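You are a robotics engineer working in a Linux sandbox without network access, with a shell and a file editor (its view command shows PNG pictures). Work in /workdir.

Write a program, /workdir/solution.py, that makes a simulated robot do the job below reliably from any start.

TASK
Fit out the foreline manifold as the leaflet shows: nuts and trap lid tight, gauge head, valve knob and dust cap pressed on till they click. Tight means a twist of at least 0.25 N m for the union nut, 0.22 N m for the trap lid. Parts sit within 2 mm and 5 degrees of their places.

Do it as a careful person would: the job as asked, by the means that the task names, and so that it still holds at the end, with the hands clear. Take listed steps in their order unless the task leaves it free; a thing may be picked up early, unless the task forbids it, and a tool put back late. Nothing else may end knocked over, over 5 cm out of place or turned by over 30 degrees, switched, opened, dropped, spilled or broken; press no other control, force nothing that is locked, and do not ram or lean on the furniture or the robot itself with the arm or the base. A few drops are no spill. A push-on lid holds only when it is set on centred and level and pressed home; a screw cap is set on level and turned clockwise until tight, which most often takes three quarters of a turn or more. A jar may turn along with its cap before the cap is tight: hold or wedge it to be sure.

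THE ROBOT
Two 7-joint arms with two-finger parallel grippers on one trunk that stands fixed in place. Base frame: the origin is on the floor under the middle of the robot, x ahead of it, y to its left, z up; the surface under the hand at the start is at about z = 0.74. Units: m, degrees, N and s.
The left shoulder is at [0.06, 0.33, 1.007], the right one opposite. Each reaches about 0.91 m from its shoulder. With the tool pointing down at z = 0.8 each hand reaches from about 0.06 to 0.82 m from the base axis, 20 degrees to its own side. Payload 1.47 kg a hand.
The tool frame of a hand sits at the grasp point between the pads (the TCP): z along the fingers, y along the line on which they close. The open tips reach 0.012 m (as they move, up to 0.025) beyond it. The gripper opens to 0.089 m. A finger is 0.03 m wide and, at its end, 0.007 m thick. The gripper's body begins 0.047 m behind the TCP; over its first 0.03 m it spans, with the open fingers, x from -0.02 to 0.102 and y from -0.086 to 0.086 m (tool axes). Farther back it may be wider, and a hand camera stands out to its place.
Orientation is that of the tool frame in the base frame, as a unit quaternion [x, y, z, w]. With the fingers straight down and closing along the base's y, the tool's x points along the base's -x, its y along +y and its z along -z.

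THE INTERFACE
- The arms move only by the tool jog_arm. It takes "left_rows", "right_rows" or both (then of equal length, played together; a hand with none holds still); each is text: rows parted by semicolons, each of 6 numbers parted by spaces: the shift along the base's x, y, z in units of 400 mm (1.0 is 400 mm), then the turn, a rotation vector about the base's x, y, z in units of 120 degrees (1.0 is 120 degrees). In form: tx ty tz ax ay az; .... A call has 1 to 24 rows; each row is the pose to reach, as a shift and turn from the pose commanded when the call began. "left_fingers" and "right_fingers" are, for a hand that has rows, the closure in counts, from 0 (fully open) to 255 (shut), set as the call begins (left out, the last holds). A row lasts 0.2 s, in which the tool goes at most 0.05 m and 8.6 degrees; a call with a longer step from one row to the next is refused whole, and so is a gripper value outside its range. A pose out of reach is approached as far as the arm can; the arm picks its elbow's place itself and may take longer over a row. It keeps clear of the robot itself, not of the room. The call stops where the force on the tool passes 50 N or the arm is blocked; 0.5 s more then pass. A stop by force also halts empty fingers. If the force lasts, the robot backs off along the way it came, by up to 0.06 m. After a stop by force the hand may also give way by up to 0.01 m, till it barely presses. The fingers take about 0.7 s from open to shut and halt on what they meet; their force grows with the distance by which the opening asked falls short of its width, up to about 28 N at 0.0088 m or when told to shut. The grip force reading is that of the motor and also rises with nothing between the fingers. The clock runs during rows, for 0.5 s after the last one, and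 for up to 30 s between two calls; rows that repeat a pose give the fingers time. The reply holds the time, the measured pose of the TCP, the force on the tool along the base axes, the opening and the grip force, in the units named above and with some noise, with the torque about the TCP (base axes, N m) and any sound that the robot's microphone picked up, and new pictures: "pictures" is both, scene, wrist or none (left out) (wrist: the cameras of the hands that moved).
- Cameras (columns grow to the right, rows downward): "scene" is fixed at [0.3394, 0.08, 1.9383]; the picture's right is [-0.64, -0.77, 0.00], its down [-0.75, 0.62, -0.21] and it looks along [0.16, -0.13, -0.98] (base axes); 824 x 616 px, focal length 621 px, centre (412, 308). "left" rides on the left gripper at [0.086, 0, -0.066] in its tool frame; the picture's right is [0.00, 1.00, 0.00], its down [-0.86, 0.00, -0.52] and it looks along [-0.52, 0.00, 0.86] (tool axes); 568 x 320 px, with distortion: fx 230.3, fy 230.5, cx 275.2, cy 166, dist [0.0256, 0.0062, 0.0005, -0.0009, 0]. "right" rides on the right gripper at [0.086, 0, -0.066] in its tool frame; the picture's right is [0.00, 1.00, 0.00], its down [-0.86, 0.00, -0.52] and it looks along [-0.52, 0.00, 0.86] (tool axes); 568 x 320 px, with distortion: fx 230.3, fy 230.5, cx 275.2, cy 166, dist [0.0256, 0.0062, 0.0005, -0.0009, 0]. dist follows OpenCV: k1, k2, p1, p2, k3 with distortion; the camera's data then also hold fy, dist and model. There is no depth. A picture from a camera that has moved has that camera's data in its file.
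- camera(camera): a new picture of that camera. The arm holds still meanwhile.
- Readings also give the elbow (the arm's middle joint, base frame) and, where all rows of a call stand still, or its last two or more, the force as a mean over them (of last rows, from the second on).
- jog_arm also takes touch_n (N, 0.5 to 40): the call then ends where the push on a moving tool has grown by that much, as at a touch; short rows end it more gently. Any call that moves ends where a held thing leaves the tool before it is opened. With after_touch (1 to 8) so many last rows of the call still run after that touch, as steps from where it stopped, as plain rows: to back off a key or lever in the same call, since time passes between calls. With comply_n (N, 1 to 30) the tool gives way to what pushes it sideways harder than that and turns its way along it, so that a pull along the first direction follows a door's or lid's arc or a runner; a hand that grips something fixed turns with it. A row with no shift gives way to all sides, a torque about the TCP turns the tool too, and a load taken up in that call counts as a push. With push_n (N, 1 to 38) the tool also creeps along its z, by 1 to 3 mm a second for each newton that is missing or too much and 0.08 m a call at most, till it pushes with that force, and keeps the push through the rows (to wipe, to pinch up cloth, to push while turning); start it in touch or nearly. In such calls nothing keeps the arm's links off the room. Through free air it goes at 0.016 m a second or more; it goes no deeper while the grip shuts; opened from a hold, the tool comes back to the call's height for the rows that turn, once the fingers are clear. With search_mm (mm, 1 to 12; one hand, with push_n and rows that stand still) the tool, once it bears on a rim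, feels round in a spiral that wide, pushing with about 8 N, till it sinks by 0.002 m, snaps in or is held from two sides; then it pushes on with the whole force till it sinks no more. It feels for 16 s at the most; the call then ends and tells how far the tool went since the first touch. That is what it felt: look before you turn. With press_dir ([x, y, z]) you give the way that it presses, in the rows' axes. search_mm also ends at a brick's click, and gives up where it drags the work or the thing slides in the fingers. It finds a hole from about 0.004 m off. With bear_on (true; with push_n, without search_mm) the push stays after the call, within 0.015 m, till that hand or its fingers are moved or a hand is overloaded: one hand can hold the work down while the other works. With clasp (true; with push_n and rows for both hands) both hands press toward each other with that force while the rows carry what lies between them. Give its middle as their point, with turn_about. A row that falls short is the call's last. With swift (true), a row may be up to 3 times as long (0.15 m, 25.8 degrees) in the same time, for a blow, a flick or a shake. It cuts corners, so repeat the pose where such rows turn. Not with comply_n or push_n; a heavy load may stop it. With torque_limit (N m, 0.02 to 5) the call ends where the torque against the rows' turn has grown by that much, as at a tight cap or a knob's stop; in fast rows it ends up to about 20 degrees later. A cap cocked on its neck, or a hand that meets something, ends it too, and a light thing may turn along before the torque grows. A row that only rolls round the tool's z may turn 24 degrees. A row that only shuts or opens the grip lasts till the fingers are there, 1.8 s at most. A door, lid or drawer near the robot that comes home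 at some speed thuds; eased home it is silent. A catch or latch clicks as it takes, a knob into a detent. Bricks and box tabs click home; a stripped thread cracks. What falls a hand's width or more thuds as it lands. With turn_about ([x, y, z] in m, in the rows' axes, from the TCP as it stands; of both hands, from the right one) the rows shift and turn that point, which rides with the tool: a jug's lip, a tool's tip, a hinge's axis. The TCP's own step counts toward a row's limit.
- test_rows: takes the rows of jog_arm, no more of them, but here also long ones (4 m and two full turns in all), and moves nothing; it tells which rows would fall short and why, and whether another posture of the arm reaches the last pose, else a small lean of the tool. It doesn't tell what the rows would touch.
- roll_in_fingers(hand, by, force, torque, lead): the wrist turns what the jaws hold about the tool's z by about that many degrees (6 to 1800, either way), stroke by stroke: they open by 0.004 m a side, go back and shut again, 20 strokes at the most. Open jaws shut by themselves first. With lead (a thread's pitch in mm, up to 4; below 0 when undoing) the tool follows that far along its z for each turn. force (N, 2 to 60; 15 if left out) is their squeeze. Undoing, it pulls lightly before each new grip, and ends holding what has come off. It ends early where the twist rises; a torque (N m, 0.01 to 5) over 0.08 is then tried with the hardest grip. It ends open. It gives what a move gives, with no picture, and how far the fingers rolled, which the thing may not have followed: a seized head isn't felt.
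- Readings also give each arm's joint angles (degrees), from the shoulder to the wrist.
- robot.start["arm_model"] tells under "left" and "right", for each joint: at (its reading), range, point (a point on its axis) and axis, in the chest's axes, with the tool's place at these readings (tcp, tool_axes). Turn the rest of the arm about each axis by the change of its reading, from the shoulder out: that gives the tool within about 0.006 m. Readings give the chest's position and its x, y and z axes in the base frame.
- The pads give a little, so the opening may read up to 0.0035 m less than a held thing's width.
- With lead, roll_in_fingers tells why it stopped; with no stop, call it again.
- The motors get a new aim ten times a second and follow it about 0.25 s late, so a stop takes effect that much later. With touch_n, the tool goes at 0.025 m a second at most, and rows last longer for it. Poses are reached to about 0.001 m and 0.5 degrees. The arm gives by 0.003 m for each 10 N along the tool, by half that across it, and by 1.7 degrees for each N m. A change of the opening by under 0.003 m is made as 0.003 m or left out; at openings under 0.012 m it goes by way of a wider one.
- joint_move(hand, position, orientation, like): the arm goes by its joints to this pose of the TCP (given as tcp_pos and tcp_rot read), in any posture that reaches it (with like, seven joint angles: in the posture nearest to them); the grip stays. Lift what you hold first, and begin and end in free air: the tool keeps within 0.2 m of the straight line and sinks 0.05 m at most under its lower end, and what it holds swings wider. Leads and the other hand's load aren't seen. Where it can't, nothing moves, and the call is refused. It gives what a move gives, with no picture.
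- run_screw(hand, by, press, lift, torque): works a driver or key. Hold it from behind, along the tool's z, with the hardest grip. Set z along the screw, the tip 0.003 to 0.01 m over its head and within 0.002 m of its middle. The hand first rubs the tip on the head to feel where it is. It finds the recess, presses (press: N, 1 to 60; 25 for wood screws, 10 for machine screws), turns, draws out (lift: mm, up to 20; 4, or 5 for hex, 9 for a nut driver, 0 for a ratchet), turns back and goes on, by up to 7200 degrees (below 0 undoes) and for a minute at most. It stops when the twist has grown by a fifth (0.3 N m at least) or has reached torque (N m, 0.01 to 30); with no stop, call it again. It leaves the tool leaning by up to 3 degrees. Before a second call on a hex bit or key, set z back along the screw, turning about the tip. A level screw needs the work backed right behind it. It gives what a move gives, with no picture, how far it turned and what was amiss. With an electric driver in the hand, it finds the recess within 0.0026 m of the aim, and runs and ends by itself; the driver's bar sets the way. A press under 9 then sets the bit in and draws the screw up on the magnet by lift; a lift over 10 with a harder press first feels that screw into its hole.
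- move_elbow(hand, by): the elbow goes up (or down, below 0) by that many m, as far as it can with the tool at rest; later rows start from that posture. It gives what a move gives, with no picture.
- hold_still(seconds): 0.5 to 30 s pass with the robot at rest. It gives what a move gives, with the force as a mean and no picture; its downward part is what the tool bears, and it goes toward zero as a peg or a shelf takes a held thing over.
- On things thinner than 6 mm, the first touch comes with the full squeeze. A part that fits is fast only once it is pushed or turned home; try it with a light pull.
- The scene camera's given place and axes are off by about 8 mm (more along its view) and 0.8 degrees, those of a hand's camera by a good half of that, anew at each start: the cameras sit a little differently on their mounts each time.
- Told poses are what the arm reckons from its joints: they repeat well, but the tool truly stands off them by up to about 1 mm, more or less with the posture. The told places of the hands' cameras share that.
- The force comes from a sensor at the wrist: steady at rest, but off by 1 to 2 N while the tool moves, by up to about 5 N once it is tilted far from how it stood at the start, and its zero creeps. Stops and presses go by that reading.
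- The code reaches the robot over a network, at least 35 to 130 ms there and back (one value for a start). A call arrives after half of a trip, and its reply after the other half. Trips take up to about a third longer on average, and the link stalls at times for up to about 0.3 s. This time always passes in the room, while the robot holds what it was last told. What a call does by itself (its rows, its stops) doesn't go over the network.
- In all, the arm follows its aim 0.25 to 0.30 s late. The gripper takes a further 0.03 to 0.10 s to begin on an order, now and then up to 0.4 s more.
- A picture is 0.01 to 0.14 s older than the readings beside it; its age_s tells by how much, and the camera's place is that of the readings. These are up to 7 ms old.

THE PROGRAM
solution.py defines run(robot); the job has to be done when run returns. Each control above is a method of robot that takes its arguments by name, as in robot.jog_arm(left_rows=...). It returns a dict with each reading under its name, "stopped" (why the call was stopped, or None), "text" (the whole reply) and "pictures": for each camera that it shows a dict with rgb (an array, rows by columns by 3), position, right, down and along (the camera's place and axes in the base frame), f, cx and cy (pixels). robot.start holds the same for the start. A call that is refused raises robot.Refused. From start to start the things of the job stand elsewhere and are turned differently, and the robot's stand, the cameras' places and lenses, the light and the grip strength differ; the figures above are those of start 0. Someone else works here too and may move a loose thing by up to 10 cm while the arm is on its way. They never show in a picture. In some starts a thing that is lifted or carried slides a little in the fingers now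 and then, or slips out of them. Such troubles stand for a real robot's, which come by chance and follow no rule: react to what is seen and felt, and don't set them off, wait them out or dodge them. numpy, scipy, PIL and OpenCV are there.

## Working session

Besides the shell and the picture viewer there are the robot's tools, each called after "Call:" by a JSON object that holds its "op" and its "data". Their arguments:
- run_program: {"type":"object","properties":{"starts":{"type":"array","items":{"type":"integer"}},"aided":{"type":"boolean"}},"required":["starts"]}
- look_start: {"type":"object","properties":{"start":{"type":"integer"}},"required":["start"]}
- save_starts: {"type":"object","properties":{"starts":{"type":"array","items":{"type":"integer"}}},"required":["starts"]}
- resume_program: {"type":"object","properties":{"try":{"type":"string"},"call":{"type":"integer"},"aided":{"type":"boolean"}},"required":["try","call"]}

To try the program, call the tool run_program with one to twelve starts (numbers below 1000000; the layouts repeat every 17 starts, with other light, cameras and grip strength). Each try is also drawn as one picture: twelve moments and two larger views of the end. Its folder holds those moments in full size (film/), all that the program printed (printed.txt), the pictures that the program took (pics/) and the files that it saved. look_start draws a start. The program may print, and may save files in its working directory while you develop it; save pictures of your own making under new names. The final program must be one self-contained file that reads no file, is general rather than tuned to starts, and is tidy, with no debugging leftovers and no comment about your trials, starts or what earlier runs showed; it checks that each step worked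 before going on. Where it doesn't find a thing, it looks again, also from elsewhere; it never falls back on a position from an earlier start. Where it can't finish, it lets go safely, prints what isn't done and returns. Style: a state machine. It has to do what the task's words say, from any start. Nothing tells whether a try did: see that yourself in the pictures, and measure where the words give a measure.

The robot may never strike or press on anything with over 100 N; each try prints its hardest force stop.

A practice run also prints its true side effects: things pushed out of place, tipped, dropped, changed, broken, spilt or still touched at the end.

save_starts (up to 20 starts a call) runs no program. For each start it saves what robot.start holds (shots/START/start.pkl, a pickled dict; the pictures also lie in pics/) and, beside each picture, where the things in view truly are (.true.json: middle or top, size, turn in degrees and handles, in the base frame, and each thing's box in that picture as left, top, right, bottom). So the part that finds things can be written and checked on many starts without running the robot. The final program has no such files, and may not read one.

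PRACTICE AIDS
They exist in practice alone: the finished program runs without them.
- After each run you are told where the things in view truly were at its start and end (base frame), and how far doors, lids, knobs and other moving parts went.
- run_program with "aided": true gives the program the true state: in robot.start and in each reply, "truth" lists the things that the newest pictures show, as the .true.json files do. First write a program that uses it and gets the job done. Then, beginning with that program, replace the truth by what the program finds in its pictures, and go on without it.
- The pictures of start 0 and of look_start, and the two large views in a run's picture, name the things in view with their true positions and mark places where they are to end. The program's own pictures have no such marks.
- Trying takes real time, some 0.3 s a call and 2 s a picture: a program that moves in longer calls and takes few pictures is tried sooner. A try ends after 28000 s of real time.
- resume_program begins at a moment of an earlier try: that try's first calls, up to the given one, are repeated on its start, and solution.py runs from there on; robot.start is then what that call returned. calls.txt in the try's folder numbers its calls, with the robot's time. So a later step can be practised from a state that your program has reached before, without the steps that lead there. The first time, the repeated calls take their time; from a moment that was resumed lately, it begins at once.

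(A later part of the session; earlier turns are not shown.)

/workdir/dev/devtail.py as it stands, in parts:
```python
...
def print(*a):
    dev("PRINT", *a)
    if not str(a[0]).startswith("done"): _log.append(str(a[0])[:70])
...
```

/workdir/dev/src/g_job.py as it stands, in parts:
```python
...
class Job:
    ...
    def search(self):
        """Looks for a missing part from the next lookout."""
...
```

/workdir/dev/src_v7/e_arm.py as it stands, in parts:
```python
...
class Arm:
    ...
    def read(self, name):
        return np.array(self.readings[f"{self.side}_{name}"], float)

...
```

Call:
{"op": "run_program", "data": {"starts": [140,141,142,143,144,145,146,147,148,149,150,151]}}

```text
start 140: the program ran to its end; ended at 1563 s after 901 calls; force stops 0; side effects: none; picture: runs/031_start140/film.png
truly, at the start (base frame, m): small centring ring middle [0.569, -0.109, 0.745], turned 101.0 degrees; gauge tube middle [0.668, -0.3, 0.766], turned -170.0 degrees; small centring ring middle [0.56, 0.189, 0.745], turned 39.0 degrees; valve housing middle [0.566, -0.208, 0.763], turned -48.0 degrees; small centring ring middle [0.493, -0.148, 0.745], turned 74.0 degrees; blanking stopper middle [0.516, -0.4, 0.756], turned 26.0 degrees; small centring ring middle [0.587, -0.301, 0.745], turned -169.0 degrees; hose nozzle middle [0.774, -0.004, 0.765], turned -138.0 degrees; drying cartridge middle [0.585, 0.348, 0.763], turned 140.0 degrees; large centring ring middle [0.785, 0.316, 0.745], turned -107.0 degrees; union nut middle [0.667, 0.311, 0.752], turned 135.0 degrees; union nut middle [0.522, 0.078, 0.752], turned -112.0 degrees; union nut middle [0.568, -0.015, 0.752], turned -84.0 degrees; union nut middle [0.779, 0.144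, 0.752], turned 35.0 degrees; gauge head middle [0.497, -0.259, 0.758], turned -76.0 degrees; valve knob middle [0.597, -0.408, 0.748], turned -21.0 degrees
truly, at the end (base frame, m): gauge tube middle [0.675, 0.05, 0.821], turned -123.0 degrees; valve housing middle [0.676, -0.03, 0.818], turned -2.0 degrees; blanking stopper middle [0.675, -0.109, 0.811], turned 24.0 degrees; hose nozzle middle [0.675, -0.19, 0.82], turned -168.0 degrees; union nut middle [0.675, -0.11, 0.793], turned 142.0 degrees; union nut middle [0.675, 0.05, 0.793], turned -56.0 degrees; union nut middle [0.675, -0.03, 0.793], turned -124.0 degrees; union nut middle [0.675, -0.19, 0.793], turned -3.0 degrees; gauge head middle [0.675, 0.05, 0.855], turned 59.0 degrees; valve knob middle [0.676, -0.03, 0.839], turned 78.0 degrees; dust cap middle [0.675, -0.19, 0.837], turned 108.0 degrees; trap lid middle [0.675, 0.132, 0.819], turned 40.0 degrees; yellow plug middle [0.482, 0.494, 0.746], turned 0.0 degrees
done 18;  setback: the drying cartridge left the fingers | setback: the fingers shut to 0 mm on the small ring | setback: the hose nozzle on the pump port does not go on | setback: the gauge head left the fingers | the manifold is fitted out

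start 141: the program ran to its end; ended at 1305 s after 781 calls; force stops 0; side effects: none; picture: runs/031_start141/film.png
truly, at the start (base frame, m): small centring ring middle [0.736, -0.064, 0.745], turned -58.0 degrees; gauge tube middle [0.531, -0.181, 0.766], turned 149.0 degrees; small centring ring middle [0.673, 0.22, 0.745], turned 28.0 degrees; valve housing middle [0.524, -0.076, 0.763], turned 86.0 degrees; small centring ring middle [0.428, -0.011, 0.745], turned -156.0 degrees; blanking stopper middle [0.5, -0.313, 0.756], turned -4.0 degrees; small centring ring middle [0.726, 0.016, 0.745], turned 167.0 degrees; hose nozzle middle [0.426, -0.128, 0.765], turned -102.0 degrees; drying cartridge middle [0.712, 0.145, 0.763], turned -61.0 degrees; large centring ring middle [0.534, 0.189, 0.745], turned 53.0 degrees; union nut middle [0.428, 0.21, 0.752], turned -96.0 degrees; union nut middle [0.419, 0.129, 0.752], turned -100.0 degrees; union nut middle [0.532, 0.098, 0.752], turned 173.0 degrees; union nut middle [0.526, 0.296, 0.752], turned -62.0 degrees; gauge head middle [0.456, -0.207, 0.758], turned -73.0 degrees; valve knob middle [0.693, -0.261, 0.748], turned -122.0 degrees
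truly, at the end (base frame, m): gauge tube middle [0.625, 0.05, 0.821], turned -153.0 degrees; valve housing middle [0.625, -0.03, 0.818], turned 138.0 degrees; blanking stopper middle [0.625, -0.109, 0.811], turned 63.0 degrees; hose nozzle middle [0.625, -0.19, 0.82], turned -101.0 degrees; union nut middle [0.625, -0.03, 0.793], turned -122.0 degrees; union nut middle [0.625, 0.05, 0.793], turned -45.0 degrees; union nut middle [0.625, -0.11, 0.793], turned 116.0 degrees; union nut middle [0.625, -0.19, 0.793], turned 14.0 degrees; gauge head middle [0.625, 0.05, 0.855], turned 11.0 degrees; valve knob middle [0.625, -0.03, 0.839], turned -148.0 degrees; dust cap middle [0.625, -0.19, 0.837], turned -105.0 degrees; trap lid middle [0.625, 0.132, 0.819], turned 97.0 degrees; yellow plug middle [0.432, 0.494, 0.746], turned 0.0 degrees; orange plug middle [0.474, 0.494, 0.746], turned 0.0 degrees
done 18;  the manifold is fitted out

start 142: the program ran to its end; ended at 1540 s after 811 calls; force stops 0; side effects: none; picture: runs/031_start142/film.png
truly, at the start (base frame, m): small centring ring middle [0.468, 0.085, 0.745], turned -86.0 degrees; gauge tube middle [0.449, -0.388, 0.766], turned 87.0 degrees; small centring ring middle [0.706, -0.162, 0.745], turned -130.0 degrees; valve housing middle [0.527, -0.324, 0.763], turned 26.0 degrees; small centring ring middle [0.704, -0.09, 0.745], turned -127.0 degrees; blanking stopper middle [0.689, -0.234, 0.756], turned 152.0 degrees; small centring ring middle [0.494, -0.498, 0.745], turned -62.0 degrees; hose nozzle middle [0.72, -0.449, 0.765], turned -146.0 degrees; drying cartridge middle [0.673, 0.138, 0.763], turned -70.0 degrees; large centring ring middle [0.6, 0.216, 0.745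], turned 166.0 degrees; union nut middle [0.516, 0.277, 0.752], turned 12.0 degrees; union nut middle [0.449, 0.006, 0.752], turned 107.0 degrees; union nut middle [0.533, 0.019, 0.752], turned -10.0 degrees; union nut middle [0.522, -0.091, 0.752], turned -43.0 degrees; gauge head middle [0.526, -0.175, 0.758], turned -9.0 degrees; valve knob middle [0.641, -0.387, 0.748], turned 170.0 degrees
truly, at the end (base frame, m): gauge tube middle [0.625, -0.05, 0.821], turned -145.0 degrees; valve housing middle [0.626, -0.13, 0.818], turned 131.0 degrees; blanking stopper middle [0.625, -0.21, 0.811], turned 146.0 degrees; hose nozzle middle [0.625, -0.29, 0.82], turned -137.0 degrees; union nut middle [0.625, -0.29, 0.793], turned -34.0 degrees; union nut middle [0.625, -0.13, 0.793], turned 27.0 degrees; union nut middle [0.625, -0.21, 0.793], turned -67.0 degrees; union nut middle [0.625, -0.05, 0.793], turned -82.0 degrees; gauge head middle [0.625, -0.05, 0.855], turned -49.0 degrees; valve knob middle [0.626, -0.13, 0.839], turned -54.0 degrees; dust cap middle [0.625, -0.29, 0.837], turned -75.0 degrees; trap lid middle [0.625, 0.032, 0.819], turned 163.0 degrees; yellow plug middle [0.432, 0.394, 0.746], turned 0.0 degrees; orange plug middle [0.474, 0.394, 0.746], turned 0.0 degrees
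done 18;  setback: the union nut left the fingers | setback: the union nut left the fingers | setback: the gauge head on the gauge port does not go on | setback: the gauge head on the gauge port does not go on | the manifold is fitted out

start 143: the program ran to its end; ended at 1318 s after 758 calls; force stops 0; side effects: none; picture: runs/031_start143/film.png
truly, at the start (base frame, m): small centring ring middle [0.733, 0.126, 0.745], turned 5.0 degrees; gauge tube middle [0.547, -0.325, 0.766], turned 134.0 degrees; small centring ring middle [0.767, -0.104, 0.745], turned -95.0 degrees; valve housing middle [0.541, -0.25, 0.763], turned 51.0 degrees; small centring ring middle [0.591, -0.082, 0.745], turned -13.0 degrees; blanking stopper middle [0.573, -0.435, 0.756], turned -169.0 degrees; small centring ring middle [0.563, 0.008, 0.745], turned -89.0 degrees; hose nozzle middle [0.746, -0.29, 0.765], turned -95.0 degrees; drying cartridge middle [0.536, 0.257, 0.763], turned -55.0 degrees; large centring ring middle [0.598, 0.13, 0.745], turned -56.0 degrees; union nut middle [0.621, 0.284, 0.752], turned 72.0 degrees; union nut middle [0.737, 0.225, 0.752], turned 138.0 degrees; union nut middle [0.491, -0.015, 0.752], turned -100.0 degrees; union nut middle [0.49, -0.105, 0.752], turned -178.0 degrees; gauge head middle [0.483, 0.082, 0.758], turned -100.0 degrees; valve knob middle [0.472, -0.454, 0.748], turned -150.0 degrees
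truly, at the end (base frame, m): gauge tube middle [0.675, -0.05, 0.821], turned 134.0 degrees; valve housing middle [0.675, -0.13, 0.818], turned 53.0 degrees; blanking stopper middle [0.675, -0.21, 0.811], turned -167.0 degrees; hose nozzle middle [0.676, -0.29, 0.82], turned -29.0 degrees; union nut middle [0.675, -0.29, 0.793], turned 57.0 degrees; union nut middle [0.675, -0.21, 0.793], turned 172.0 degrees; union nut middle [0.675, -0.05, 0.793], turned -90.0 degrees; union nut middle [0.675, -0.13, 0.793], turned 112.0 degrees; gauge head middle [0.675, -0.05, 0.855], turned -154.0 degrees; valve knob middle [0.675, -0.13, 0.839], turned -34.0 degrees; dust cap middle [0.676, -0.29, 0.837], turned -13.0 degrees; trap lid middle [0.675, 0.032, 0.819], turned -42.0 degrees
done 18;  the manifold is fitted out

start 144: the program ran to its end; ended at 1324 s after 722 calls; force stops 0; side effects: none; picture: runs/031_start144/film.png
truly, at the start (base frame, m): small centring ring middle [0.438, 0.141, 0.745], turned 44.0 degrees; gauge tube middle [0.363, -0.397, 0.766], turned -72.0 degrees; small centring ring middle [0.248, -0.272, 0.745], turned 56.0 degrees; valve housing middle [0.346, -0.205, 0.763], turned -107.0 degrees; small centring ring middle [0.516, 0.062, 0.745], turned 57.0 degrees; blanking stopper middle [0.513, -0.146, 0.756], turned -42.0 degrees; small centring ring middle [0.239, -0.447, 0.745], turned 164.0 degrees; hose nozzle middle [0.52, -0.349, 0.765], turned -119.0 degrees; drying cartridge middle [0.321, 0.121, 0.763], turned 30.0 degrees; large centring ring middle [0.245, 0.166, 0.745], turned 83.0 degrees; union nut middle [0.557, 0.168, 0.752], turned -108.0 degrees; union nut middle [0.286, 0.032, 0.752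], turned -47.0 degrees; union nut middle [0.36, 0.274, 0.752], turned 123.0 degrees; union nut middle [0.508, -0.033, 0.752], turned -94.0 degrees; gauge head middle [0.303, -0.059, 0.758], turned -13.0 degrees; valve knob middle [0.338, -0.297, 0.748], turned 27.0 degrees
truly, at the end (base frame, m): blanking stopper middle [0.425, -0.211, 0.811], turned 6.0 degrees; hose nozzle middle [0.425, -0.29, 0.82], turned -126.0 degrees; union nut middle [0.425, -0.21, 0.793], turned 65.0 degrees; union nut middle [0.425, -0.29, 0.793], turned -152.0 degrees; valve knob middle [0.425, -0.13, 0.839], turned 18.0 degrees; dust cap middle [0.425, -0.29, 0.837], turned -37.0 degrees; yellow plug middle [0.232, 0.394, 0.746], turned 0.0 degrees; orange plug middle [0.274, 0.394, 0.746], turned 0.0 degrees; green plug middle [0.316, 0.394, 0.746], turned 0.0 degrees; pulse analyser middle [0.51, 0.484, 0.784], turned -90.0 degrees
done 18;  setback: the small ring on the pump port does not go on | setback: the fingers shut to 0 mm on the valve knob | the manifold is fitted out

start 145: the program ran to its end; ended at 1364 s after 776 calls; force stops 0; side effects: none; picture: runs/031_start145/film.png
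truly, at the start (base frame, m): small centring ring middle [0.501, 0.239, 0.745], turned -111.0 degrees; gauge tube middle [0.479, -0.087, 0.766], turned 2.0 degrees; small centring ring middle [0.467, -0.014, 0.745], turned 161.0 degrees; valve housing middle [0.403, 0.092, 0.763], turned 163.0 degrees; small centring ring middle [0.388, -0.027, 0.745], turned -145.0 degrees; blanking stopper middle [0.399, -0.099, 0.756], turned 175.0 degrees; small centring ring middle [0.653, 0.164, 0.745], turned -104.0 degrees; hose nozzle middle [0.505, -0.197, 0.765], turned -54.0 degrees; drying cartridge middle [0.707, 0.282, 0.763], turned 49.0 degrees; large centring ring middle [0.61, 0.362, 0.745], turned 158.0 degrees; union nut middle [0.443, 0.403, 0.752], turned -113.0 degrees; union nut middle [0.487, 0.125, 0.752], turned -110.0 degrees; union nut middle [0.643, 0.048, 0.752], turned -152.0 degrees; union nut middle [0.427, 0.317, 0.752], turned 132.0 degrees; gauge head middle [0.651, -0.075, 0.758], turned -79.0 degrees; valve knob middle [0.419, -0.262, 0.748], turned -163.0 degrees
truly, at the end (base frame, m): gauge tube middle [0.576, 0.101, 0.821], turned -49.0 degrees; valve housing middle [0.575, 0.02, 0.818], turned 163.0 degrees; blanking stopper middle [0.575, -0.06, 0.811], turned 170.0 degrees; hose nozzle middle [0.575, -0.14, 0.82], turned 39.0 degrees; union nut middle [0.575, -0.14, 0.793], turned -161.0 degrees; union nut middle [0.575, 0.02, 0.793], turned -177.0 degrees; union nut middle [0.575, 0.1, 0.793], turned -160.0 degrees; union nut middle [0.575, -0.06, 0.793], turned -10.0 degrees; gauge head middle [0.576, 0.101, 0.855], turned 68.0 degrees; valve knob middle [0.575, 0.02, 0.839], turned 165.0 degrees; dust cap middle [0.575,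 -0.14, 0.837], turned -133.0 degrees; trap lid middle [0.575, 0.182, 0.819], turned -113.0 degrees; yellow plug middle [0.382, 0.544, 0.746], turned 0.0 degrees; orange plug middle [0.424, 0.544, 0.746], turned 0.0 degrees; green plug middle [0.466, 0.544, 0.746], turned 0.0 degrees
done 18;  setback: the small ring on the gauge port does not go on | the manifold is fitted out

start 146: the program ran to its end; ended at 1448 s after 802 calls; force stops 0; side effects: none; picture: runs/031_start146/film.png
truly, at the start (base frame, m): small centring ring middle [0.486, 0.239, 0.745], turned 20.0 degrees; gauge tube middle [0.896, -0.318, 0.766], turned -134.0 degrees; small centring ring middle [0.759, -0.043, 0.745], turned 156.0 degrees; valve housing middle [0.574, -0.162, 0.763], turned 14.0 degrees; small centring ring middle [0.501, -0.099, 0.745], turned 19.0 degrees; blanking stopper middle [0.692, -0.447, 0.756], turned -139.0 degrees; small centring ring middle [0.593, -0.092, 0.745], turned -17.0 degrees; hose nozzle middle [0.581, -0.015, 0.765], turned 142.0 degrees; drying cartridge middle [0.757, -0.129, 0.763], turned 128.0 degrees; large centring ring middle [0.599, 0.111, 0.745], turned 10.0 degrees; union nut middle [0.734, 0.187, 0.752], turned -57.0 degrees; union nut middle [0.645, 0.206, 0.752], turned -71.0 degrees; union nut middle [0.517, 0.068, 0.752], turned -57.0 degrees; union nut middle [0.492, -0.027, 0.752], turned -71.0 degrees; gauge head middle [0.472, -0.288, 0.758], turned -157.0 degrees; valve knob middle [0.754, -0.239, 0.748], turned -159.0 degrees
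truly, at the end (base frame, m): gauge tube middle [0.675, 0.001, 0.821], turned -65.0 degrees; valve housing middle [0.676, -0.08, 0.818], turned -34.0 degrees; blanking stopper middle [0.675, -0.16, 0.811], turned -58.0 degrees; hose nozzle middle [0.675, -0.24, 0.82], turned 90.0 degrees; union nut middle [0.675, -0.24, 0.793], turned -93.0 degrees; union nut middle [0.675, -0.16, 0.793], turned -110.0 degrees; union nut middle [0.675, 0.0, 0.793], turned -53.0 degrees; union nut middle [0.675, -0.08, 0.793], turned -141.0 degrees; gauge head middle [0.675, 0.001, 0.855], turned -42.0 degrees; valve knob middle [0.676, -0.08, 0.839], turned -46.0 degrees; dust cap middle [0.675, -0.24, 0.837], turned 40.0 degrees; trap lid middle [0.675, 0.082, 0.819], turned -107.0 degrees; yellow plug middle [0.482, 0.444, 0.746], turned 0.0 degrees
done 18;  the manifold is fitted out

start 147: the program ran to its end; ended at 1447 s after 789 calls; force stops 0; side effects: none; picture: runs/031_start147/film.png
truly, at the start (base frame, m): small centring ring middle [0.534, -0.055, 0.745], turned 45.0 degrees; gauge tube middle [0.579, -0.312, 0.766], turned -119.0 degrees; small centring ring middle [0.579, 0.282, 0.745], turned 10.0 degrees; valve housing middle [0.707, 0.189, 0.763], turned -113.0 degrees; small centring ring middle [0.545, 0.187, 0.745], turned -160.0 degrees; blanking stopper middle [0.448, -0.267, 0.756], turned 157.0 degrees; small centring ring middle [0.711, 0.037, 0.745], turned -122.0 degrees; hose nozzle middle [0.714, -0.043, 0.765], turned -133.0 degrees; drying cartridge middle [0.509, 0.318, 0.763], turned 71.0 degrees; large centring ring middle [0.474, 0.401, 0.745], turned 126.0 degrees; union nut middle [0.607, 0.441, 0.752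], turned -167.0 degrees; union nut middle [0.514, 0.069, 0.752], turned -147.0 degrees; union nut middle [0.47, 0.211, 0.752], turned -54.0 degrees; union nut middle [0.418, 0.06, 0.752], turned 36.0 degrees; gauge head middle [0.464, -0.043, 0.758], turned 50.0 degrees; valve knob middle [0.451, -0.13, 0.748], turned -177.0 degrees
truly, at the end (base frame, m): gauge tube middle [0.625, 0.1, 0.821], turned 177.0 degrees; valve housing middle [0.625, 0.019, 0.818], turned -170.0 degrees; blanking stopper middle [0.625, -0.06, 0.811], turned 158.0 degrees; hose nozzle middle [0.625, -0.14, 0.82], turned 159.0 degrees; union nut middle [0.625, -0.14, 0.793], turned -126.0 degrees; union nut middle [0.625, 0.1, 0.793], turned -101.0 degrees; union nut middle [0.625, -0.06, 0.793], turned -83.0 degrees; union nut middle [0.625, 0.02, 0.793], turned -11.0 degrees; gauge head middle [0.625, 0.1, 0.855], turned -8.0 degrees; valve knob middle [0.625, 0.019, 0.839], turned -177.0 degrees; dust cap middle [0.625, -0.14, 0.837], turned 46.0 degrees; trap lid middle [0.625, 0.182, 0.819], turned 60.0 degrees; yellow plug middle [0.432, 0.544, 0.746], turned 0.0 degrees; orange plug middle [0.474, 0.544, 0.746], turned 0.0 degrees; green plug middle [0.516, 0.544, 0.746], turned 0.0 degrees
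done 18;  setback: the drying cartridge is not where it was seen | the manifold is fitted out

start 148: the program ran to its end; ended at 1214 s after 699 calls; force stops 0; side effects: none; picture: runs/031_start148/film.png
truly, at the start (base frame, m): small centring ring middle [0.479, 0.183, 0.745], turned 89.0 degrees; gauge tube middle [0.414, -0.277, 0.766], turned 165.0 degrees; small centring ring middle [0.665, -0.044, 0.745], turned 118.0 degrees; valve housing middle [0.452, -0.389, 0.763], turned 82.0 degrees; small centring ring middle [0.658, -0.185, 0.745], turned -70.0 degrees; blanking stopper middle [0.513, -0.27, 0.756], turned 166.0 degrees; small centring ring middle [0.465, -0.094, 0.745], turned -164.0 degrees; hose nozzle middle [0.661, -0.381, 0.765], turned -82.0 degrees; drying cartridge middle [0.618, 0.374, 0.763], turned 48.0 degrees; large centring ring middle [0.488, 0.111, 0.745], turned -10.0 degrees; union nut middle [0.497, 0.326, 0.752], turned 127.0 degrees; union nut middle [0.396, 0.127, 0.752], turned -169.0 degrees; union nut middle [0.691, 0.073, 0.752], turned 163.0 degrees; union nut middle [0.398, 0.044, 0.752], turned -107.0 degrees; gauge head middle [0.627, -0.297, 0.758], turned -70.0 degrees; valve knob middle [0.539, -0.393, 0.748], turned -25.0 degrees
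truly, at the end (base frame, m): gauge tube middle [0.576, 0.051, 0.821], turned 166.0 degrees; valve housing middle [0.576, -0.03, 0.818], turned 81.0 degrees; blanking stopper middle [0.576, -0.111, 0.811], turned -97.0 degrees; hose nozzle middle [0.575, -0.189, 0.82], turned -77.0 degrees; union nut middle [0.575, -0.19, 0.793], turned 54.0 degrees; union nut middle [0.575, -0.11, 0.793], turned -95.0 degrees; union nut middle [0.575, -0.03, 0.793], turned -149.0 degrees; union nut middle [0.575, 0.05, 0.793], turned -141.0 degrees; gauge head middle [0.576, 0.051, 0.855], turned 67.0 degrees; valve knob middle [0.576, -0.03, 0.839], turned -27.0 degrees; dust cap middle [0.575, -0.189, 0.837], turned 105.0 degrees; trap lid middle [0.575, 0.132, 0.819], turned 38.0 degrees
done 18;  setback: the blanking stopper is not where it was seen | the manifold is fitted out

start 149: the program ran to its end; ended at 1381 s after 785 calls; force stops 0; side effects: none; picture: runs/031_start149/film.png
truly, at the start (base frame, m): small centring ring middle [0.518, -0.244, 0.745], turned -23.0 degrees; gauge tube middle [0.612, -0.181, 0.766], turned -100.0 degrees; small centring ring middle [0.506, 0.176, 0.745], turned 165.0 degrees; valve housing middle [0.764, -0.001, 0.763], turned 45.0 degrees; small centring ring middle [0.783, -0.13, 0.745], turned -97.0 degrees; blanking stopper middle [0.595, -0.508, 0.756], turned 2.0 degrees; small centring ring middle [0.771, -0.249, 0.745], turned 38.0 degrees; hose nozzle middle [0.52, -0.385, 0.765], turned 172.0 degrees; drying cartridge middle [0.72, 0.117, 0.763], turned -136.0 degrees; large centring ring middle [0.674, 0.192, 0.745], turned -102.0 degrees; union nut middle [0.498, 0.249, 0.752], turned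 99.0 degrees; union nut middle [0.6, 0.015, 0.752], turned 65.0 degrees; union nut middle [0.575, 0.101, 0.752], turned 45.0 degrees; union nut middle [0.52, -0.134, 0.752], turned 23.0 degrees; gauge head middle [0.6, -0.382, 0.758], turned 45.0 degrees; valve knob middle [0.5, 0.046, 0.748], turned 154.0 degrees
truly, at the end (base frame, m): valve housing middle [0.675, -0.13, 0.818], turned 48.0 degrees; blanking stopper middle [0.676, -0.21, 0.811], turned 0.0 degrees; hose nozzle middle [0.675, -0.29, 0.82], turned 109.0 degrees; union nut middle [0.675, -0.29, 0.793], turned 147.0 degrees; union nut middle [0.675, -0.21, 0.793], turned -9.0 degrees; union nut middle [0.675, -0.13, 0.793], turned 29.0 degrees; union nut middle [0.675, -0.05, 0.793], turned 27.0 degrees; gauge head middle [0.675, -0.051, 0.855], turned 170.0 degrees; valve knob middle [0.675, -0.13, 0.839], turned 156.0 degrees; dust cap middle [0.675, -0.29, 0.837], turned 10.0 degrees; trap lid middle [0.675, 0.032, 0.819], turned -49.0 degrees
done 18;  setback: the valve housing left the fingers | the manifold is fitted out

start 150: the program ran to its end; ended at 1153 s after 657 calls; force stops 0; side effects: none; picture: runs/031_start150/film.png
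truly, at the start (base frame, m): small centring ring middle [0.696, -0.095, 0.745], turned -123.0 degrees; gauge tube middle [0.492, -0.81, 0.766], turned 76.0 degrees; small centring ring middle [0.618, -0.092, 0.745], turned 94.0 degrees; valve housing middle [0.471, -0.697, 0.763], turned -129.0 degrees; small centring ring middle [0.47, -0.584, 0.745], turned 1.0 degrees; blanking stopper middle [0.542, -0.597, 0.756], turned -174.0 degrees; small centring ring middle [0.74, -0.328, 0.745], turned -102.0 degrees; hose nozzle middle [0.696, -0.428, 0.765], turned -149.0 degrees; drying cartridge middle [0.574, -0.291, 0.763], turned -158.0 degrees; large centring ring middle [0.462, -0.177, 0.745], turned -66.0 degrees; union nut middle [0.52, -0.076, 0.752], turned 166.0 degrees; union nut middle [0.509, -0.516, 0.752], turned 61.0 degrees; union nut middle [0.436, -0.387, 0.752], turned -143.0 degrees; union nut middle [0.55, -0.362, 0.752], turned 86.0 degrees; gauge head middle [0.427, -0.483, 0.758], turned 164.0 degrees; valve knob middle [0.725, -0.58, 0.748], turned 153.0 degrees
truly, at the end (base frame, m): small centring ring middle [0.626, -0.51, 0.792], turned -123.0 degrees; gauge tube middle [0.625, -0.35, 0.821], turned 174.0 degrees; small centring ring middle [0.625, -0.35, 0.792], turned -11.0 degrees; valve housing middle [0.625, -0.431, 0.818], turned -107.0 degrees; blanking stopper middle [0.625, -0.511, 0.811], turned -116.0 degrees; small centring ring middle [0.625, -0.59, 0.792], turned -103.0 degrees; hose nozzle middle [0.625, -0.59, 0.82], turned 119.0 degrees; drying cartridge middle [0.625, -0.268, 0.798], turned -72.0 degrees; large centring ring middle [0.625, -0.268, 0.81], turned 3.0 degrees; union nut middle [0.625, -0.51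, 0.793], turned 121.0 degrees; union nut middle [0.625, -0.43, 0.793], turned 40.0 degrees; union nut middle [0.625, -0.35, 0.793], turned 173.0 degrees; union nut middle [0.625, -0.59, 0.793], turned 49.0 degrees; gauge head middle [0.625, -0.35, 0.855], turned 125.0 degrees; valve knob middle [0.625, -0.431, 0.839], turned 169.0 degrees; dust cap middle [0.625, -0.59, 0.837], turned -10.0 degrees
done 18;  the manifold is fitted out

start 151: the program ran to its end; ended at 1488 s after 830 calls; force stops 0; side effects: none; picture: runs/031_start151/film.png
truly, at the start (base frame, m): small centring ring middle [0.69, 0.389, 0.745], turned -60.0 degrees; gauge tube middle [0.765, -0.062, 0.766], turned -149.0 degrees; small centring ring middle [0.659, 0.26, 0.745], turned 12.0 degrees; valve housing middle [0.54, -0.009, 0.763], turned -174.0 degrees; small centring ring middle [0.572, 0.103, 0.745], turned 65.0 degrees; blanking stopper middle [0.6, -0.191, 0.756], turned 15.0 degrees; small centring ring middle [0.528, 0.335, 0.745], turned 156.0 degrees; hose nozzle middle [0.768, 0.063, 0.765], turned 47.0 degrees; drying cartridge middle [0.743, 0.182, 0.763], turned -124.0 degrees; large centring ring middle [0.815, 0.271, 0.745], turned 35.0 degrees; union nut middle [0.573, 0.245, 0.752], turned -145.0 degrees; union nut middle [0.489, 0.154, 0.752], turned 16.0 degrees; union nut middle [0.476, 0.058, 0.752], turned 90.0 degrees; union nut middle [0.463, -0.161, 0.752], turned 99.0 degrees; gauge head middle [0.556, -0.128, 0.758], turned -78.0 degrees; valve knob middle [0.509, -0.403, 0.748], turned 101.0 degrees
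truly, at the end (base frame, m): gauge tube middle [0.675, 0.05, 0.821], turned -81.0 degrees; valve housing middle [0.676, -0.03, 0.818], turned -107.0 degrees; blanking stopper middle [0.675, -0.111, 0.811], turned 102.0 degrees; hose nozzle middle [0.675, -0.189, 0.82], turned 33.0 degrees; union nut middle [0.675, 0.05, 0.793], turned -140.0 degrees; union nut middle [0.675, -0.19, 0.793], turned -44.0 degrees; union nut middle [0.675, -0.03, 0.793], turned 46.0 degrees; union nut middle [0.675, -0.11, 0.793], turned 51.0 degrees; gauge head middle [0.675, 0.05, 0.855], turned -105.0 degrees; valve knob middle [0.676, -0.03, 0.839], turned -178.0 degrees; dust cap middle [0.675, -0.189, 0.837], turned -70.0 degrees; trap lid middle [0.675, 0.132, 0.819], turned -52.0 degrees
done 18;  setback: the blanking stopper is not where it was seen | the manifold is fitted out
```

```bash
cd /workdir/dev; cp -r src src_v8; for s in 140 141 142 143 144 145 146 147 148 149 150 151; do echo "== $s"; grep -E "setback|STATE (examine|gauge|take_off)|FELT|REAL" ../runs/031_start$s/log.txt | cut -c1-170; done; ls ../runs/031_start144; cat ../runs/031_start144/printed.txt | tail -5
```

```text
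== 140
  68  121.4 PRINT setback: the drying cartridge left the fingers
 192  305.1 PRINT setback: the fingers shut to 0 mm on the small ring
 339  562.5 PRINT setback: the hose nozzle on the pump port does not go on
 817 1420.0 PRINT setback: the gauge head left the fingers
 873 1533.1 FELT depth 51.7 [0.28 0.71] stopped in row 2 (left hand): it sank and bears again, or is held from two sides; the commanded pose is now the measured one
 901 1563.0 REAL 1455.0268568992615
== 141
 669 1162.6 FELT depth 52.7 [-0.28  0.28] stopped in row 2 (left hand): it sank and bears again, or is held from two sides; the commanded pose is now the measured one
 781 1305.4 REAL 1181.4516775608063
== 142
 260  453.4 PRINT setback: the valve housing is not where it was seen
 291  515.3 PRINT setback: the blanking stopper on the spare port does not go on
 315  557.3 STATE examine blanking stopper on the spare port right
 318  560.3 STATE gauge blanking stopper on the spare port right
 339  598.6 PRINT setback: the hose nozzle on the pump port does not go on
 419  764.0 PRINT setback: the union nut left the fingers
 429  794.1 PRINT setback: the union nut left the fingers
 547 1037.4 STATE gauge union nut on the spare port right
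 671 1293.1 PRINT setback: the gauge head on the gauge port does not go on
 690 1346.1 FELT depth 51.7 [ 0.08 -0.22] None
 691 1348.8 PRINT setback: the gauge head on the gauge port does not go on
 712 1398.7 FELT depth 52.5 [ 0.   -0.55] stopped in row 2 (right hand): it sank and bears again, or is held from two sides; the commanded pose is now the measured one
 755 1460.9 FELT depth 42.2 [ 0.48 -0.61] stopped in row 2 (right hand): it sank and bears again, or is held from two sides; the commanded pose is now the measured one
 811 1540.4 REAL 1445.8260102272034
== 143
 217  351.7 STATE examine small ring on the spare port right
 220  354.4 STATE gauge small ring on the spare port right
 687 1231.0 FELT depth 42.3 [ 0.79 -0.75] stopped in row 2 (right hand): it sank and bears again, or is held from two sides; the commanded pose is now the measured one
 758 1318.4 REAL 1195.7928154468536
== 144
 238  392.9 PRINT setback: the small ring on the pump port does not go on
 313  534.0 STATE examine blanking stopper on the spare port right
 316  537.0 STATE gauge blanking stopper on the spare port right
 387  677.5 STATE examine trap lid on the trap port right
 387  677.5 STATE gauge trap lid on the trap port right
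 610 1155.3 FELT depth 52.3 [0.17 0.13] stopped in row 2 (right hand): it sank and bears again, or is held from two sides; the commanded pose is now the measured one
 645 1205.4 PRINT setback: the fingers shut to 0 mm on the valve knob
 697 1295.5 FELT depth 41.9 [0.58 0.55] stopped in row 2 (right hand): it sank and bears again, or is held from two sides; the commanded pose is now the measured one
 722 1324.1 REAL 1258.5600674152374
== 145
 185  281.0 PRINT setback: the small ring on the gauge port does not go on
 670 1213.5 FELT depth 42.3 [0.32 0.55] stopped in row 2 (left hand): it sank and bears again, or is held from two sides; the commanded pose is now the measured one
 745 1330.2 FELT depth 52.4 [0.78 0.74] stopped in row 2 (right hand): it sank and bears again, or is held from two sides; the commanded pose is now the measured one
 776 1364.0 REAL 1256.6188271045685
== 146
 802 1448.1 REAL 1300.7025256156921
== 147
  77  149.9 PRINT setback: the drying cartridge is not where it was seen
 728 1362.1 FELT depth 42.2 [ 0.33 -0.69] stopped in row 2 (left hand): it sank and bears again, or is held from two sides; the commanded pose is now the measured one
 789 1447.0 REAL 1307.649537563324
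== 148
 271  447.2 PRINT setback: the blanking stopper is not where it was seen
 599 1083.5 FELT depth 51.6 [0.23 1.38] stopped in row 2 (right hand): it sank and bears again, or is held from two sides; the commanded pose is now the measured one
 699 1214.2 REAL 1106.7137303352356
== 149
 135  193.0 STATE examine drying cartridge on the trap port left
 135  193.0 STATE gauge drying cartridge on the trap port left
 316  519.1 PRINT setback: the valve housing left the fingers
 491  858.2 STATE gauge union nut on the spare port right
 680 1243.5 FELT depth 52.4 [ 0.21 -0.51] stopped in row 2 (right hand): it sank and bears again, or is held from two sides; the commanded pose is now the measured one
 785 1381.3 REAL 1287.050684928894
== 150
 657 1152.7 REAL 1028.5289311408997
== 151
 342  602.5 PRINT setback: the blanking stopper is not where it was seen
 709 1325.9 FELT depth 52.2 [0.   0.33] stopped in row 2 (left hand): it sank and bears again, or is held from two sides; the commanded pose is now the measured one
 757 1395.9 FELT depth 42.6 [ 0.87 -0.62] stopped in row 2 (right hand): it sank and bears again, or is held from two sides; the commanded pose is now the measured one
 780 1420.3 STATE examine valve knob on the vent port right
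 780 1420.3 STATE gauge valve knob on the vent port right
 830 1488.2 REAL 1366.9539749622345
calls.log
calls.txt
ckpt_149.pkl
ckpt_167.pkl
ckpt_185.pkl
ckpt_201.pkl
ckpt_220.pkl
ckpt_246.pkl
ckpt_263.pkl
ckpt_279.pkl
ckpt_296.pkl
ckpt_322.pkl
ckpt_339.pkl
ckpt_393.pkl
ckpt_442.pkl
ckpt_494.pkl
ckpt_545.pkl
ckpt_596.pkl
ckpt_633.pkl
ckpt_645.pkl
ckpt_682.pkl
ckpt_720.pkl
ckpt_91.pkl
film
film.png
log.txt
pics
printed.txt
solution.py
done 18;  setback: the small ring on the pump port does not go on | setback: the fingers shut to 0 mm on the valve knob | the manifold is fitted out
```

View /workdir/runs/031_start144/film.png

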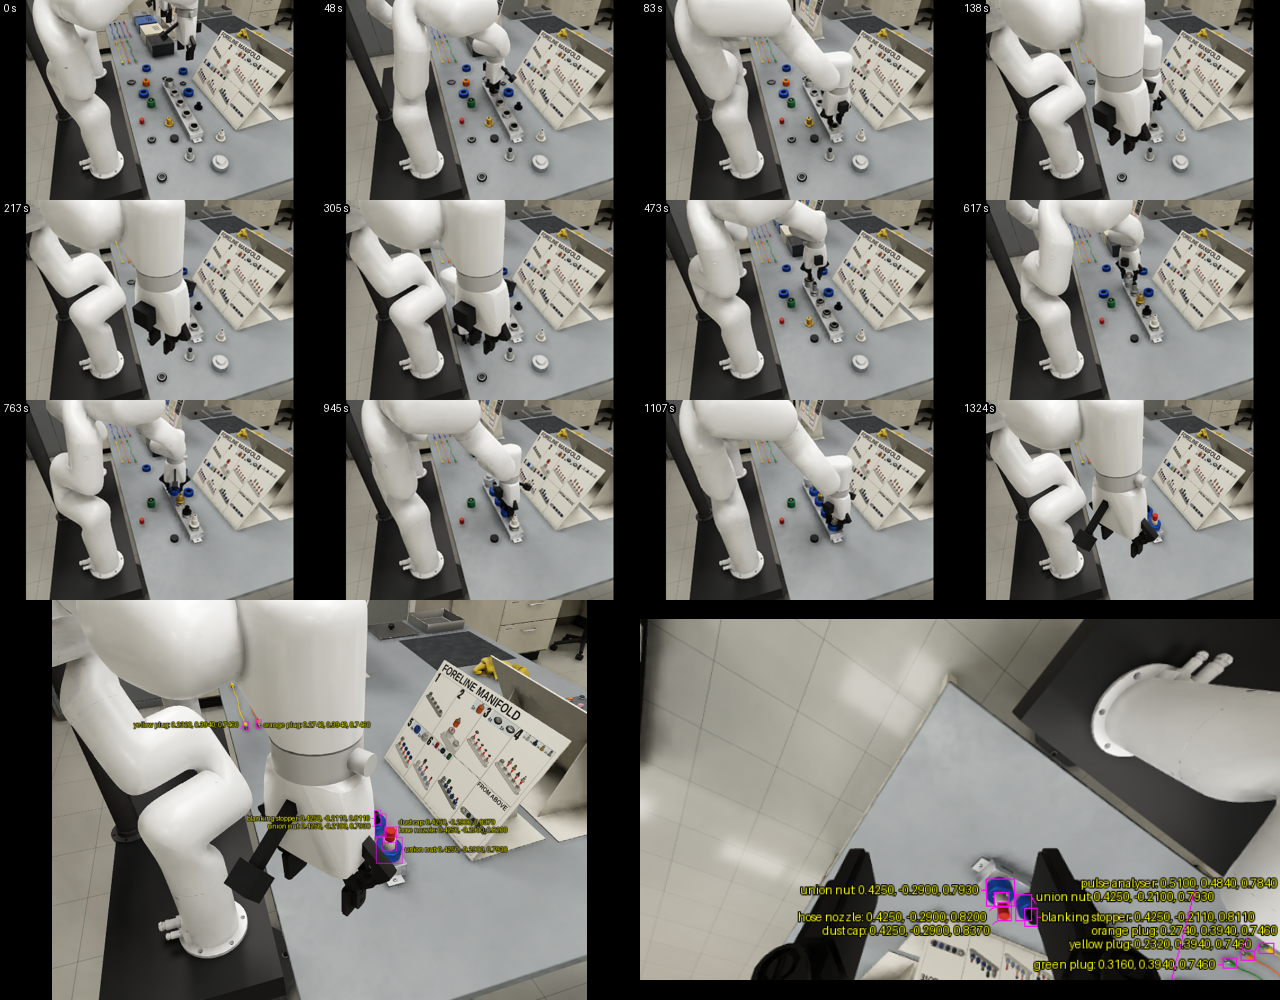

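```bash
cd /workdir/dev && cat ../runs/0{24,25,26,31}_start*/log.txt | grep TEXT | sed 's/^.*TEXT//' | sed 's/[0-9.]\+/N/g' | sort | uniq -c | sort -rn | head -12 | cut -c1-220; python - <<'E'
import glob,re,numpy as np
T=[];P={}
for f in sorted(glob.glob('../runs/02[456]_start*/log.txt')+glob.glob('../runs/031_start*/log.txt')):
    L=open(f).read().split('\n')
    for i,l in enumerate(L):
        if ' TIGHT ' in l:
            n=[float(x.split()[4]) for x in L[i-4:i] if ' NUDGE ' in x]; T.append((n[-1],float(l.split()[3]),f[8:20],n))
        m=re.search(r'PRESSED (.*) depth (\S+) (\w+)',l)
        if m: P.setdefault(m[1],[]).append((float(m[2]),m[3]=='True',f[8:20]))
t=np.array([x[0] for x in T]); a=np.array([x[1] for x in T])
print(len(t),np.percentile(t,[0,5,50,95,100]),np.percentile(a,[0,5,50,95,100]))
print(sorted(T)[:5]); print(sorted(T)[-3:]); print(sorted(T,key=lambda x:x[1])[-6:])
for k,v in P.items(): print(k,len(v),np.percentile([x[0] for x in v],[0,5,50,95,100]),'no click:',[x for x in v if not x[1]] if k!='drying cartridge' else '')
E
cat e11.py | head -70; cat sab1.py
```

```text
    113  ['heard: snap']
     11  ['heard: snap', 'stops so far: N, the hardest at N N']
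      6  ['right hand out of reach, approached as far as the arm can: row N']
      5  ['heard: thud', 'stopped in row N (left hand): the held thing left the tool; the commanded pose is now the measured one']
      3  ['heard: snap', 'stops so far: N, the hardest at N N', 'stopped in row N (right hand): the force on the tool passed its limit at N N (the readings are from after the stop); the commanded pose is now the measured
      1  ['the right tool went since the first touch: [-N, N, -N]', 'heard: snap', 'stopped in row N (right hand): it sank and bears again, or is held from two sides; the commanded pose is now the measured one']
      1  ['heard: thud', 'stopped in row N (right hand): the held thing left the tool; the commanded pose is now the measured one']
      1  ['heard: snap', 'stops so far: N, the hardest at N N', 'stopped in row N (left hand): the force on the tool passed its limit at N N (the readings are from after the stop); the commanded pose is now the measured 
222 [0.32   0.37   0.475  0.6995 0.89  ] [-14.  45.  74.  86.  97.]
[(0.32, 71.0, '024_start105', [0.32]), (0.33, 53.0, '024_start109', [0.33]), (0.34, 46.0, '025_start127', [0.34]), (0.34, 53.0, '031_start143', [0.34]), (0.34, 70.0, '025_start122', [0.34])]
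[(0.78, 76.0, '025_start112', [0.28, 0.28, 0.78]), (0.82, 58.0, '024_start108', [0.29, 0.82]), (0.89, 70.0, '025_start115', [0.27, 0.08, 0.36, 0.89])]
[(0.76, 87.0, '026_start134', [0.76]), (0.74, 87.0, '031_start140', [0.74]), (0.7, 87.0, '031_start147', [0.7]), (0.52, 88.0, '024_start107', [0.52]), (0.6, 96.0, '026_start131', [0.6]), (0.63, 97.0, '026_start130', [0.63])]
drying cartridge 48 [-33.9   -33.865 -33.6   -33.5   -33.3  ] no click: 
gauge head 43 [46.5  46.51 46.8  47.09 47.1 ] no click: []
valve knob 43 [41.4 41.5 41.8 42.  42.1] no click: []
dust cap 43 [35.4 35.7 35.9 36.2 36.5] no click: []
KINDS=[k for k in HOLDS if 'ring' not in k]
TRIES=16
class Test(Job):
    current=None; phase=0; flip=False
    @property
    def open_tasks(s): return [s.current] if s.current and not s.current.done else []
    def finish(s): pass
    def sightings(s,kind):
        f=Job.sightings(s,kind)
        if kind=='union nut' and s.others and len(f)==4: return [max(f,key=lambda b:min(apart(b.middle,o) for o in s.others))]*4
        return f
    def survey(s,*a,**k):
        def flipall():
            for x in s.loose:
                b=x.body
                if b.kind==s.current.kind and all(apart(b.middle,o)>0.01 for o in s.others or []): x.body=Body(b.kind,b.base+b.axis*b.shape.height,-b.axis)
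        if s.flip: flipall()
        seen=Job.survey(s,*a,**k)
        if s.flip: flipall()
        return seen
    def carry(s):
        arm=s.arm; kind=s.task.kind
        if s.phase==0:
            s.phase=1; s.others=[x.body.middle for x in s.loose if x.body.kind==kind]
            if s.mode=='flip':
                s.set_down(); b=s.loose[-1].body; s.loose[-1].body=Body(kind,b.base+b.axis*b.shape.height,-b.axis); s.flip=True; s.upset.add(kind); dev('SABOTAGE flip'); return s.choose
            T=s.terrain()
            for spot in s.roomy_spots(0.04)+s.roomy_spots(0.03):
                P=list(landings(arm,spot,60,s.grip.opening,T,3*MM))
                if P: break
            else: s.phase=2; s.note='nospot'; return s.carry
            travel(arm,P[s.rng.integers(len(P))].shifted(UP*s.rng.uniform(0.008,0.03)),T); held=arm.held; arm.let_go(0.08); arm.load=None
            s.note_drop(held); s.task.body=None; dev('SABOTAGE drop',held.middle); s.task.tries=0; return s.choose
        s.set_down()
        if s.flip:
            s.flip=False; s.note_drop(s.loose[-1].body); s.task.body=None; dev('SABOTAGE now inverted'); s.note+='%d+'%s.task.tries; s.task.tries=0; return s.choose
        s.upset.discard(kind); s.current.done=True; return s.choose
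def run(robot):
    robot=Proxy(robot); job=Test(robot); job.others=None; out=[]
    seed=int(abs(robot.start["pictures"]["scene"]["position"][2]*1e4)); job.rng=np.random.default_rng(seed)
    job.current=job.tasks[0]; job.find_work(); job.calibrate()
    for kind in job.rng.choice(KINDS,NK,replace=False):
        job.current=job.task=[t for t in job.tasks if t.kind==kind][0]; job.phase=0; job.flip=False; job.others=None; job.note=''; n0=_state['n']
        job.mode='flip' if kind in('union nut','valve knob','gauge head','dust cap') and job.rng.random()<0.6 else 'drop'
        dev('EPISODE',kind,job.mode)
        try: job.run(job.choose)
        except Exception: dev(traceback.format_exc()); out.append('EXC'); break
        out.append('%s %s %s %s%d/%d'%(kind.split()[1],job.mode,'ok' if job.current.done else 'FAIL',job.note,job.current.tries,_state['n']-n0)); job.current.done=False; job.current.body=None
        if job.arm.load: job.arm.let_go(0.08)
    builtins.print('; '.join(out))
NK=5
_rng = np.random.default_rng(5)
def SABOTAGE(job):
    if not job.relay and job.task.misfits == 0:
        e = np.append(heading(_rng.uniform(0, 360)) * _rng.uniform(1.3, 2.4) * MM, 0)
        job.arm.load.base = job.arm.load.base + e; dev("SABOTAGE", (e * 1e3).round(1), (job.arm.axes @ e * 1e3).round(1))
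```

```bash
cd /workdir/dev && python - <<'E'
import glob,re,numpy as np
seqs=[];free=[]
for f in sorted(glob.glob('../runs/02[456]_start*/log.txt')+glob.glob('../runs/031_start*/log.txt')):
    L=open(f).read().split('\n'); kind=''
    for i,l in enumerate(L):
        if 'STATE screw' in l: kind='lid' if 'lid' in l else 'nut'; tz=[]; n=[]
        m=re.search(r'TURN (\S+) \[(.*?)\] \[(.*?)\] (\w+)',l)
        if m: tz.append((int(m[1]),float(m[2].split()[2]),m[4]=='True')); n=[]
        if ' NUDGE ' in l: n.append(float(l.split()[4]))
        if ' TIGHT ' in l:
            seqs.append((kind,f[8:20],tz[-3:],n,int(l.split()[3]))); free+=[t[1] for t in tz[:-2]]
print(np.percentile(free,[0,1,5,25,50,75,95,99,100]))
for s in sorted(seqs,key=lambda s:s[3][-1]/(0.22 if s[0]=='lid' else 0.25))[:22]: print(s)
print()
for s in sorted(seqs,key=lambda s:s[4])[:5]: print(s)
import collections; print(collections.Counter(len(s[3]) for s in seqs))
for k in ('lid','nut'): print(k,np.percentile([s[4] for s in seqs if s[0]==k],[0,5,25,50,75,95,100]))
E
```

```text
[-0.07 -0.05 -0.04  0.    0.02  0.04  0.05  0.06  0.08]
('lid', '024_start105', [(112, 0.03, False), (83, 0.03, False), (72, -0.25, True)], [0.32], 71)
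('nut', '024_start104', [(236, 0.02, False), (113, 0.04, False), (84, -0.25, True)], [0.37], 83)
('nut', '025_start114', [(236, -0.04, False), (112, -0.05, False), (84, -0.19, True)], [0.33, 0.37], 81)
('nut', '025_start114', [(108, -0.03, False), (78, -0.01, False), (71, -0.17, True)], [0.37], 70)
('nut', '025_start118', [(108, 0.06, False), (78, 0.06, False), (56, -0.23, True)], [0.37], 55)
('nut', '025_start119', [(237, 0.03, False), (112, 0.02, False), (83, -0.01, True)], [0.27, 0.37], 80)
('nut', '026_start129', [(109, 0.06, False), (80, 0.05, False), (74, -0.15, True)], [0.04, 0.14, 0.19, 0.37], 67)
('nut', '026_start134', [(110, 0.04, False), (80, 0.04, False), (65, -0.16, True)], [0.16, 0.37], 62)
('nut', '026_start136', [(109, -0.02, False), (80, 0.06, False), (68, -0.23, True)], [0.13, 0.37], 66)
('nut', '031_start143', [(110, 0.03, False), (81, 0.03, False), (78, -0.18, True)], [0.29, 0.37], 75)
('nut', '031_start143', [(239, 0.04, False), (113, 0.04, False), (86, -0.11, True)], [0.37], 85)
('nut', '031_start145', [(110, -0.04, False), (81, -0.04, False), (74, 0.03, True)], [0.32, 0.37], 71)
('nut', '031_start148', [(110, 0.03, False), (80, 0.03, False), (72, -0.27, True)], [0.37], 71)
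('nut', '031_start150', [(234, 0.05, False), (111, 0.04, False), (82, -0.08, True)], [0.37], 81)
('nut', '031_start150', [(219, 0.03, False), (110, 0.01, False), (82, -0.32, True)], [0.37], 82)
('lid', '024_start109', [(108, -0.04, False), (79, 0.02, False), (54, -0.23, True)], [0.33], 53)
('nut', '024_start100', [(109, 0.02, False), (79, 0.04, False), (64, -0.2, True)], [0.38], 63)
('nut', '024_start100', [(111, 0.03, False), (82, -0.01, False), (79, -0.1, True)], [0.38], 78)
('nut', '024_start101', [(108, 0.02, False), (78, 0.0, False), (53, -0.22, True)], [0.38], 52)
('nut', '024_start105', [(237, 0.04, False), (112, 0.04, False), (83, -0.3, True)], [0.38], 82)
('nut', '024_start108', [(240, 0.05, False), (111, 0.05, False), (82, -0.18, True)], [0.23, 0.38], 80)
('nut', '025_start116', [(241, 0.02, False), (113, -0.05, False), (84, -0.29, True)], [0.38], 83)

('nut', '031_start144', [(35, 0.0, False), (3, 0.03, False), (-10, -0.15, True)], [0.06, 0.18, 0.48], -14)
('nut', '031_start144', [(38, 0.04, False), (6, -0.03, False), (-2, 0.01, True)], [0.19, 0.02, 0.46], -7)
('nut', '031_start144', [(36, 0.01, False), (5, -0.06, False), (-3, -0.15, True)], [0.09, 0.48], -6)
('nut', '025_start127', [(36, 0.04, False), (5, 0.02, False), (-4, -0.33, True)], [0.52], -5)
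('nut', '025_start127', [(37, 0.06, False), (6, 0.03, False), (2, -0.16, True)], [0.33, 0.6], -1)
Counter({1: 92, 2: 88, 3: 23, 4: 9, 6: 5, 5: 4, 8: 1})
lid [10.   45.15 57.25 62.5  67.   70.85 72.  ]
nut [-14.    37.4   68.25  78.    82.    87.    97.  ]
```

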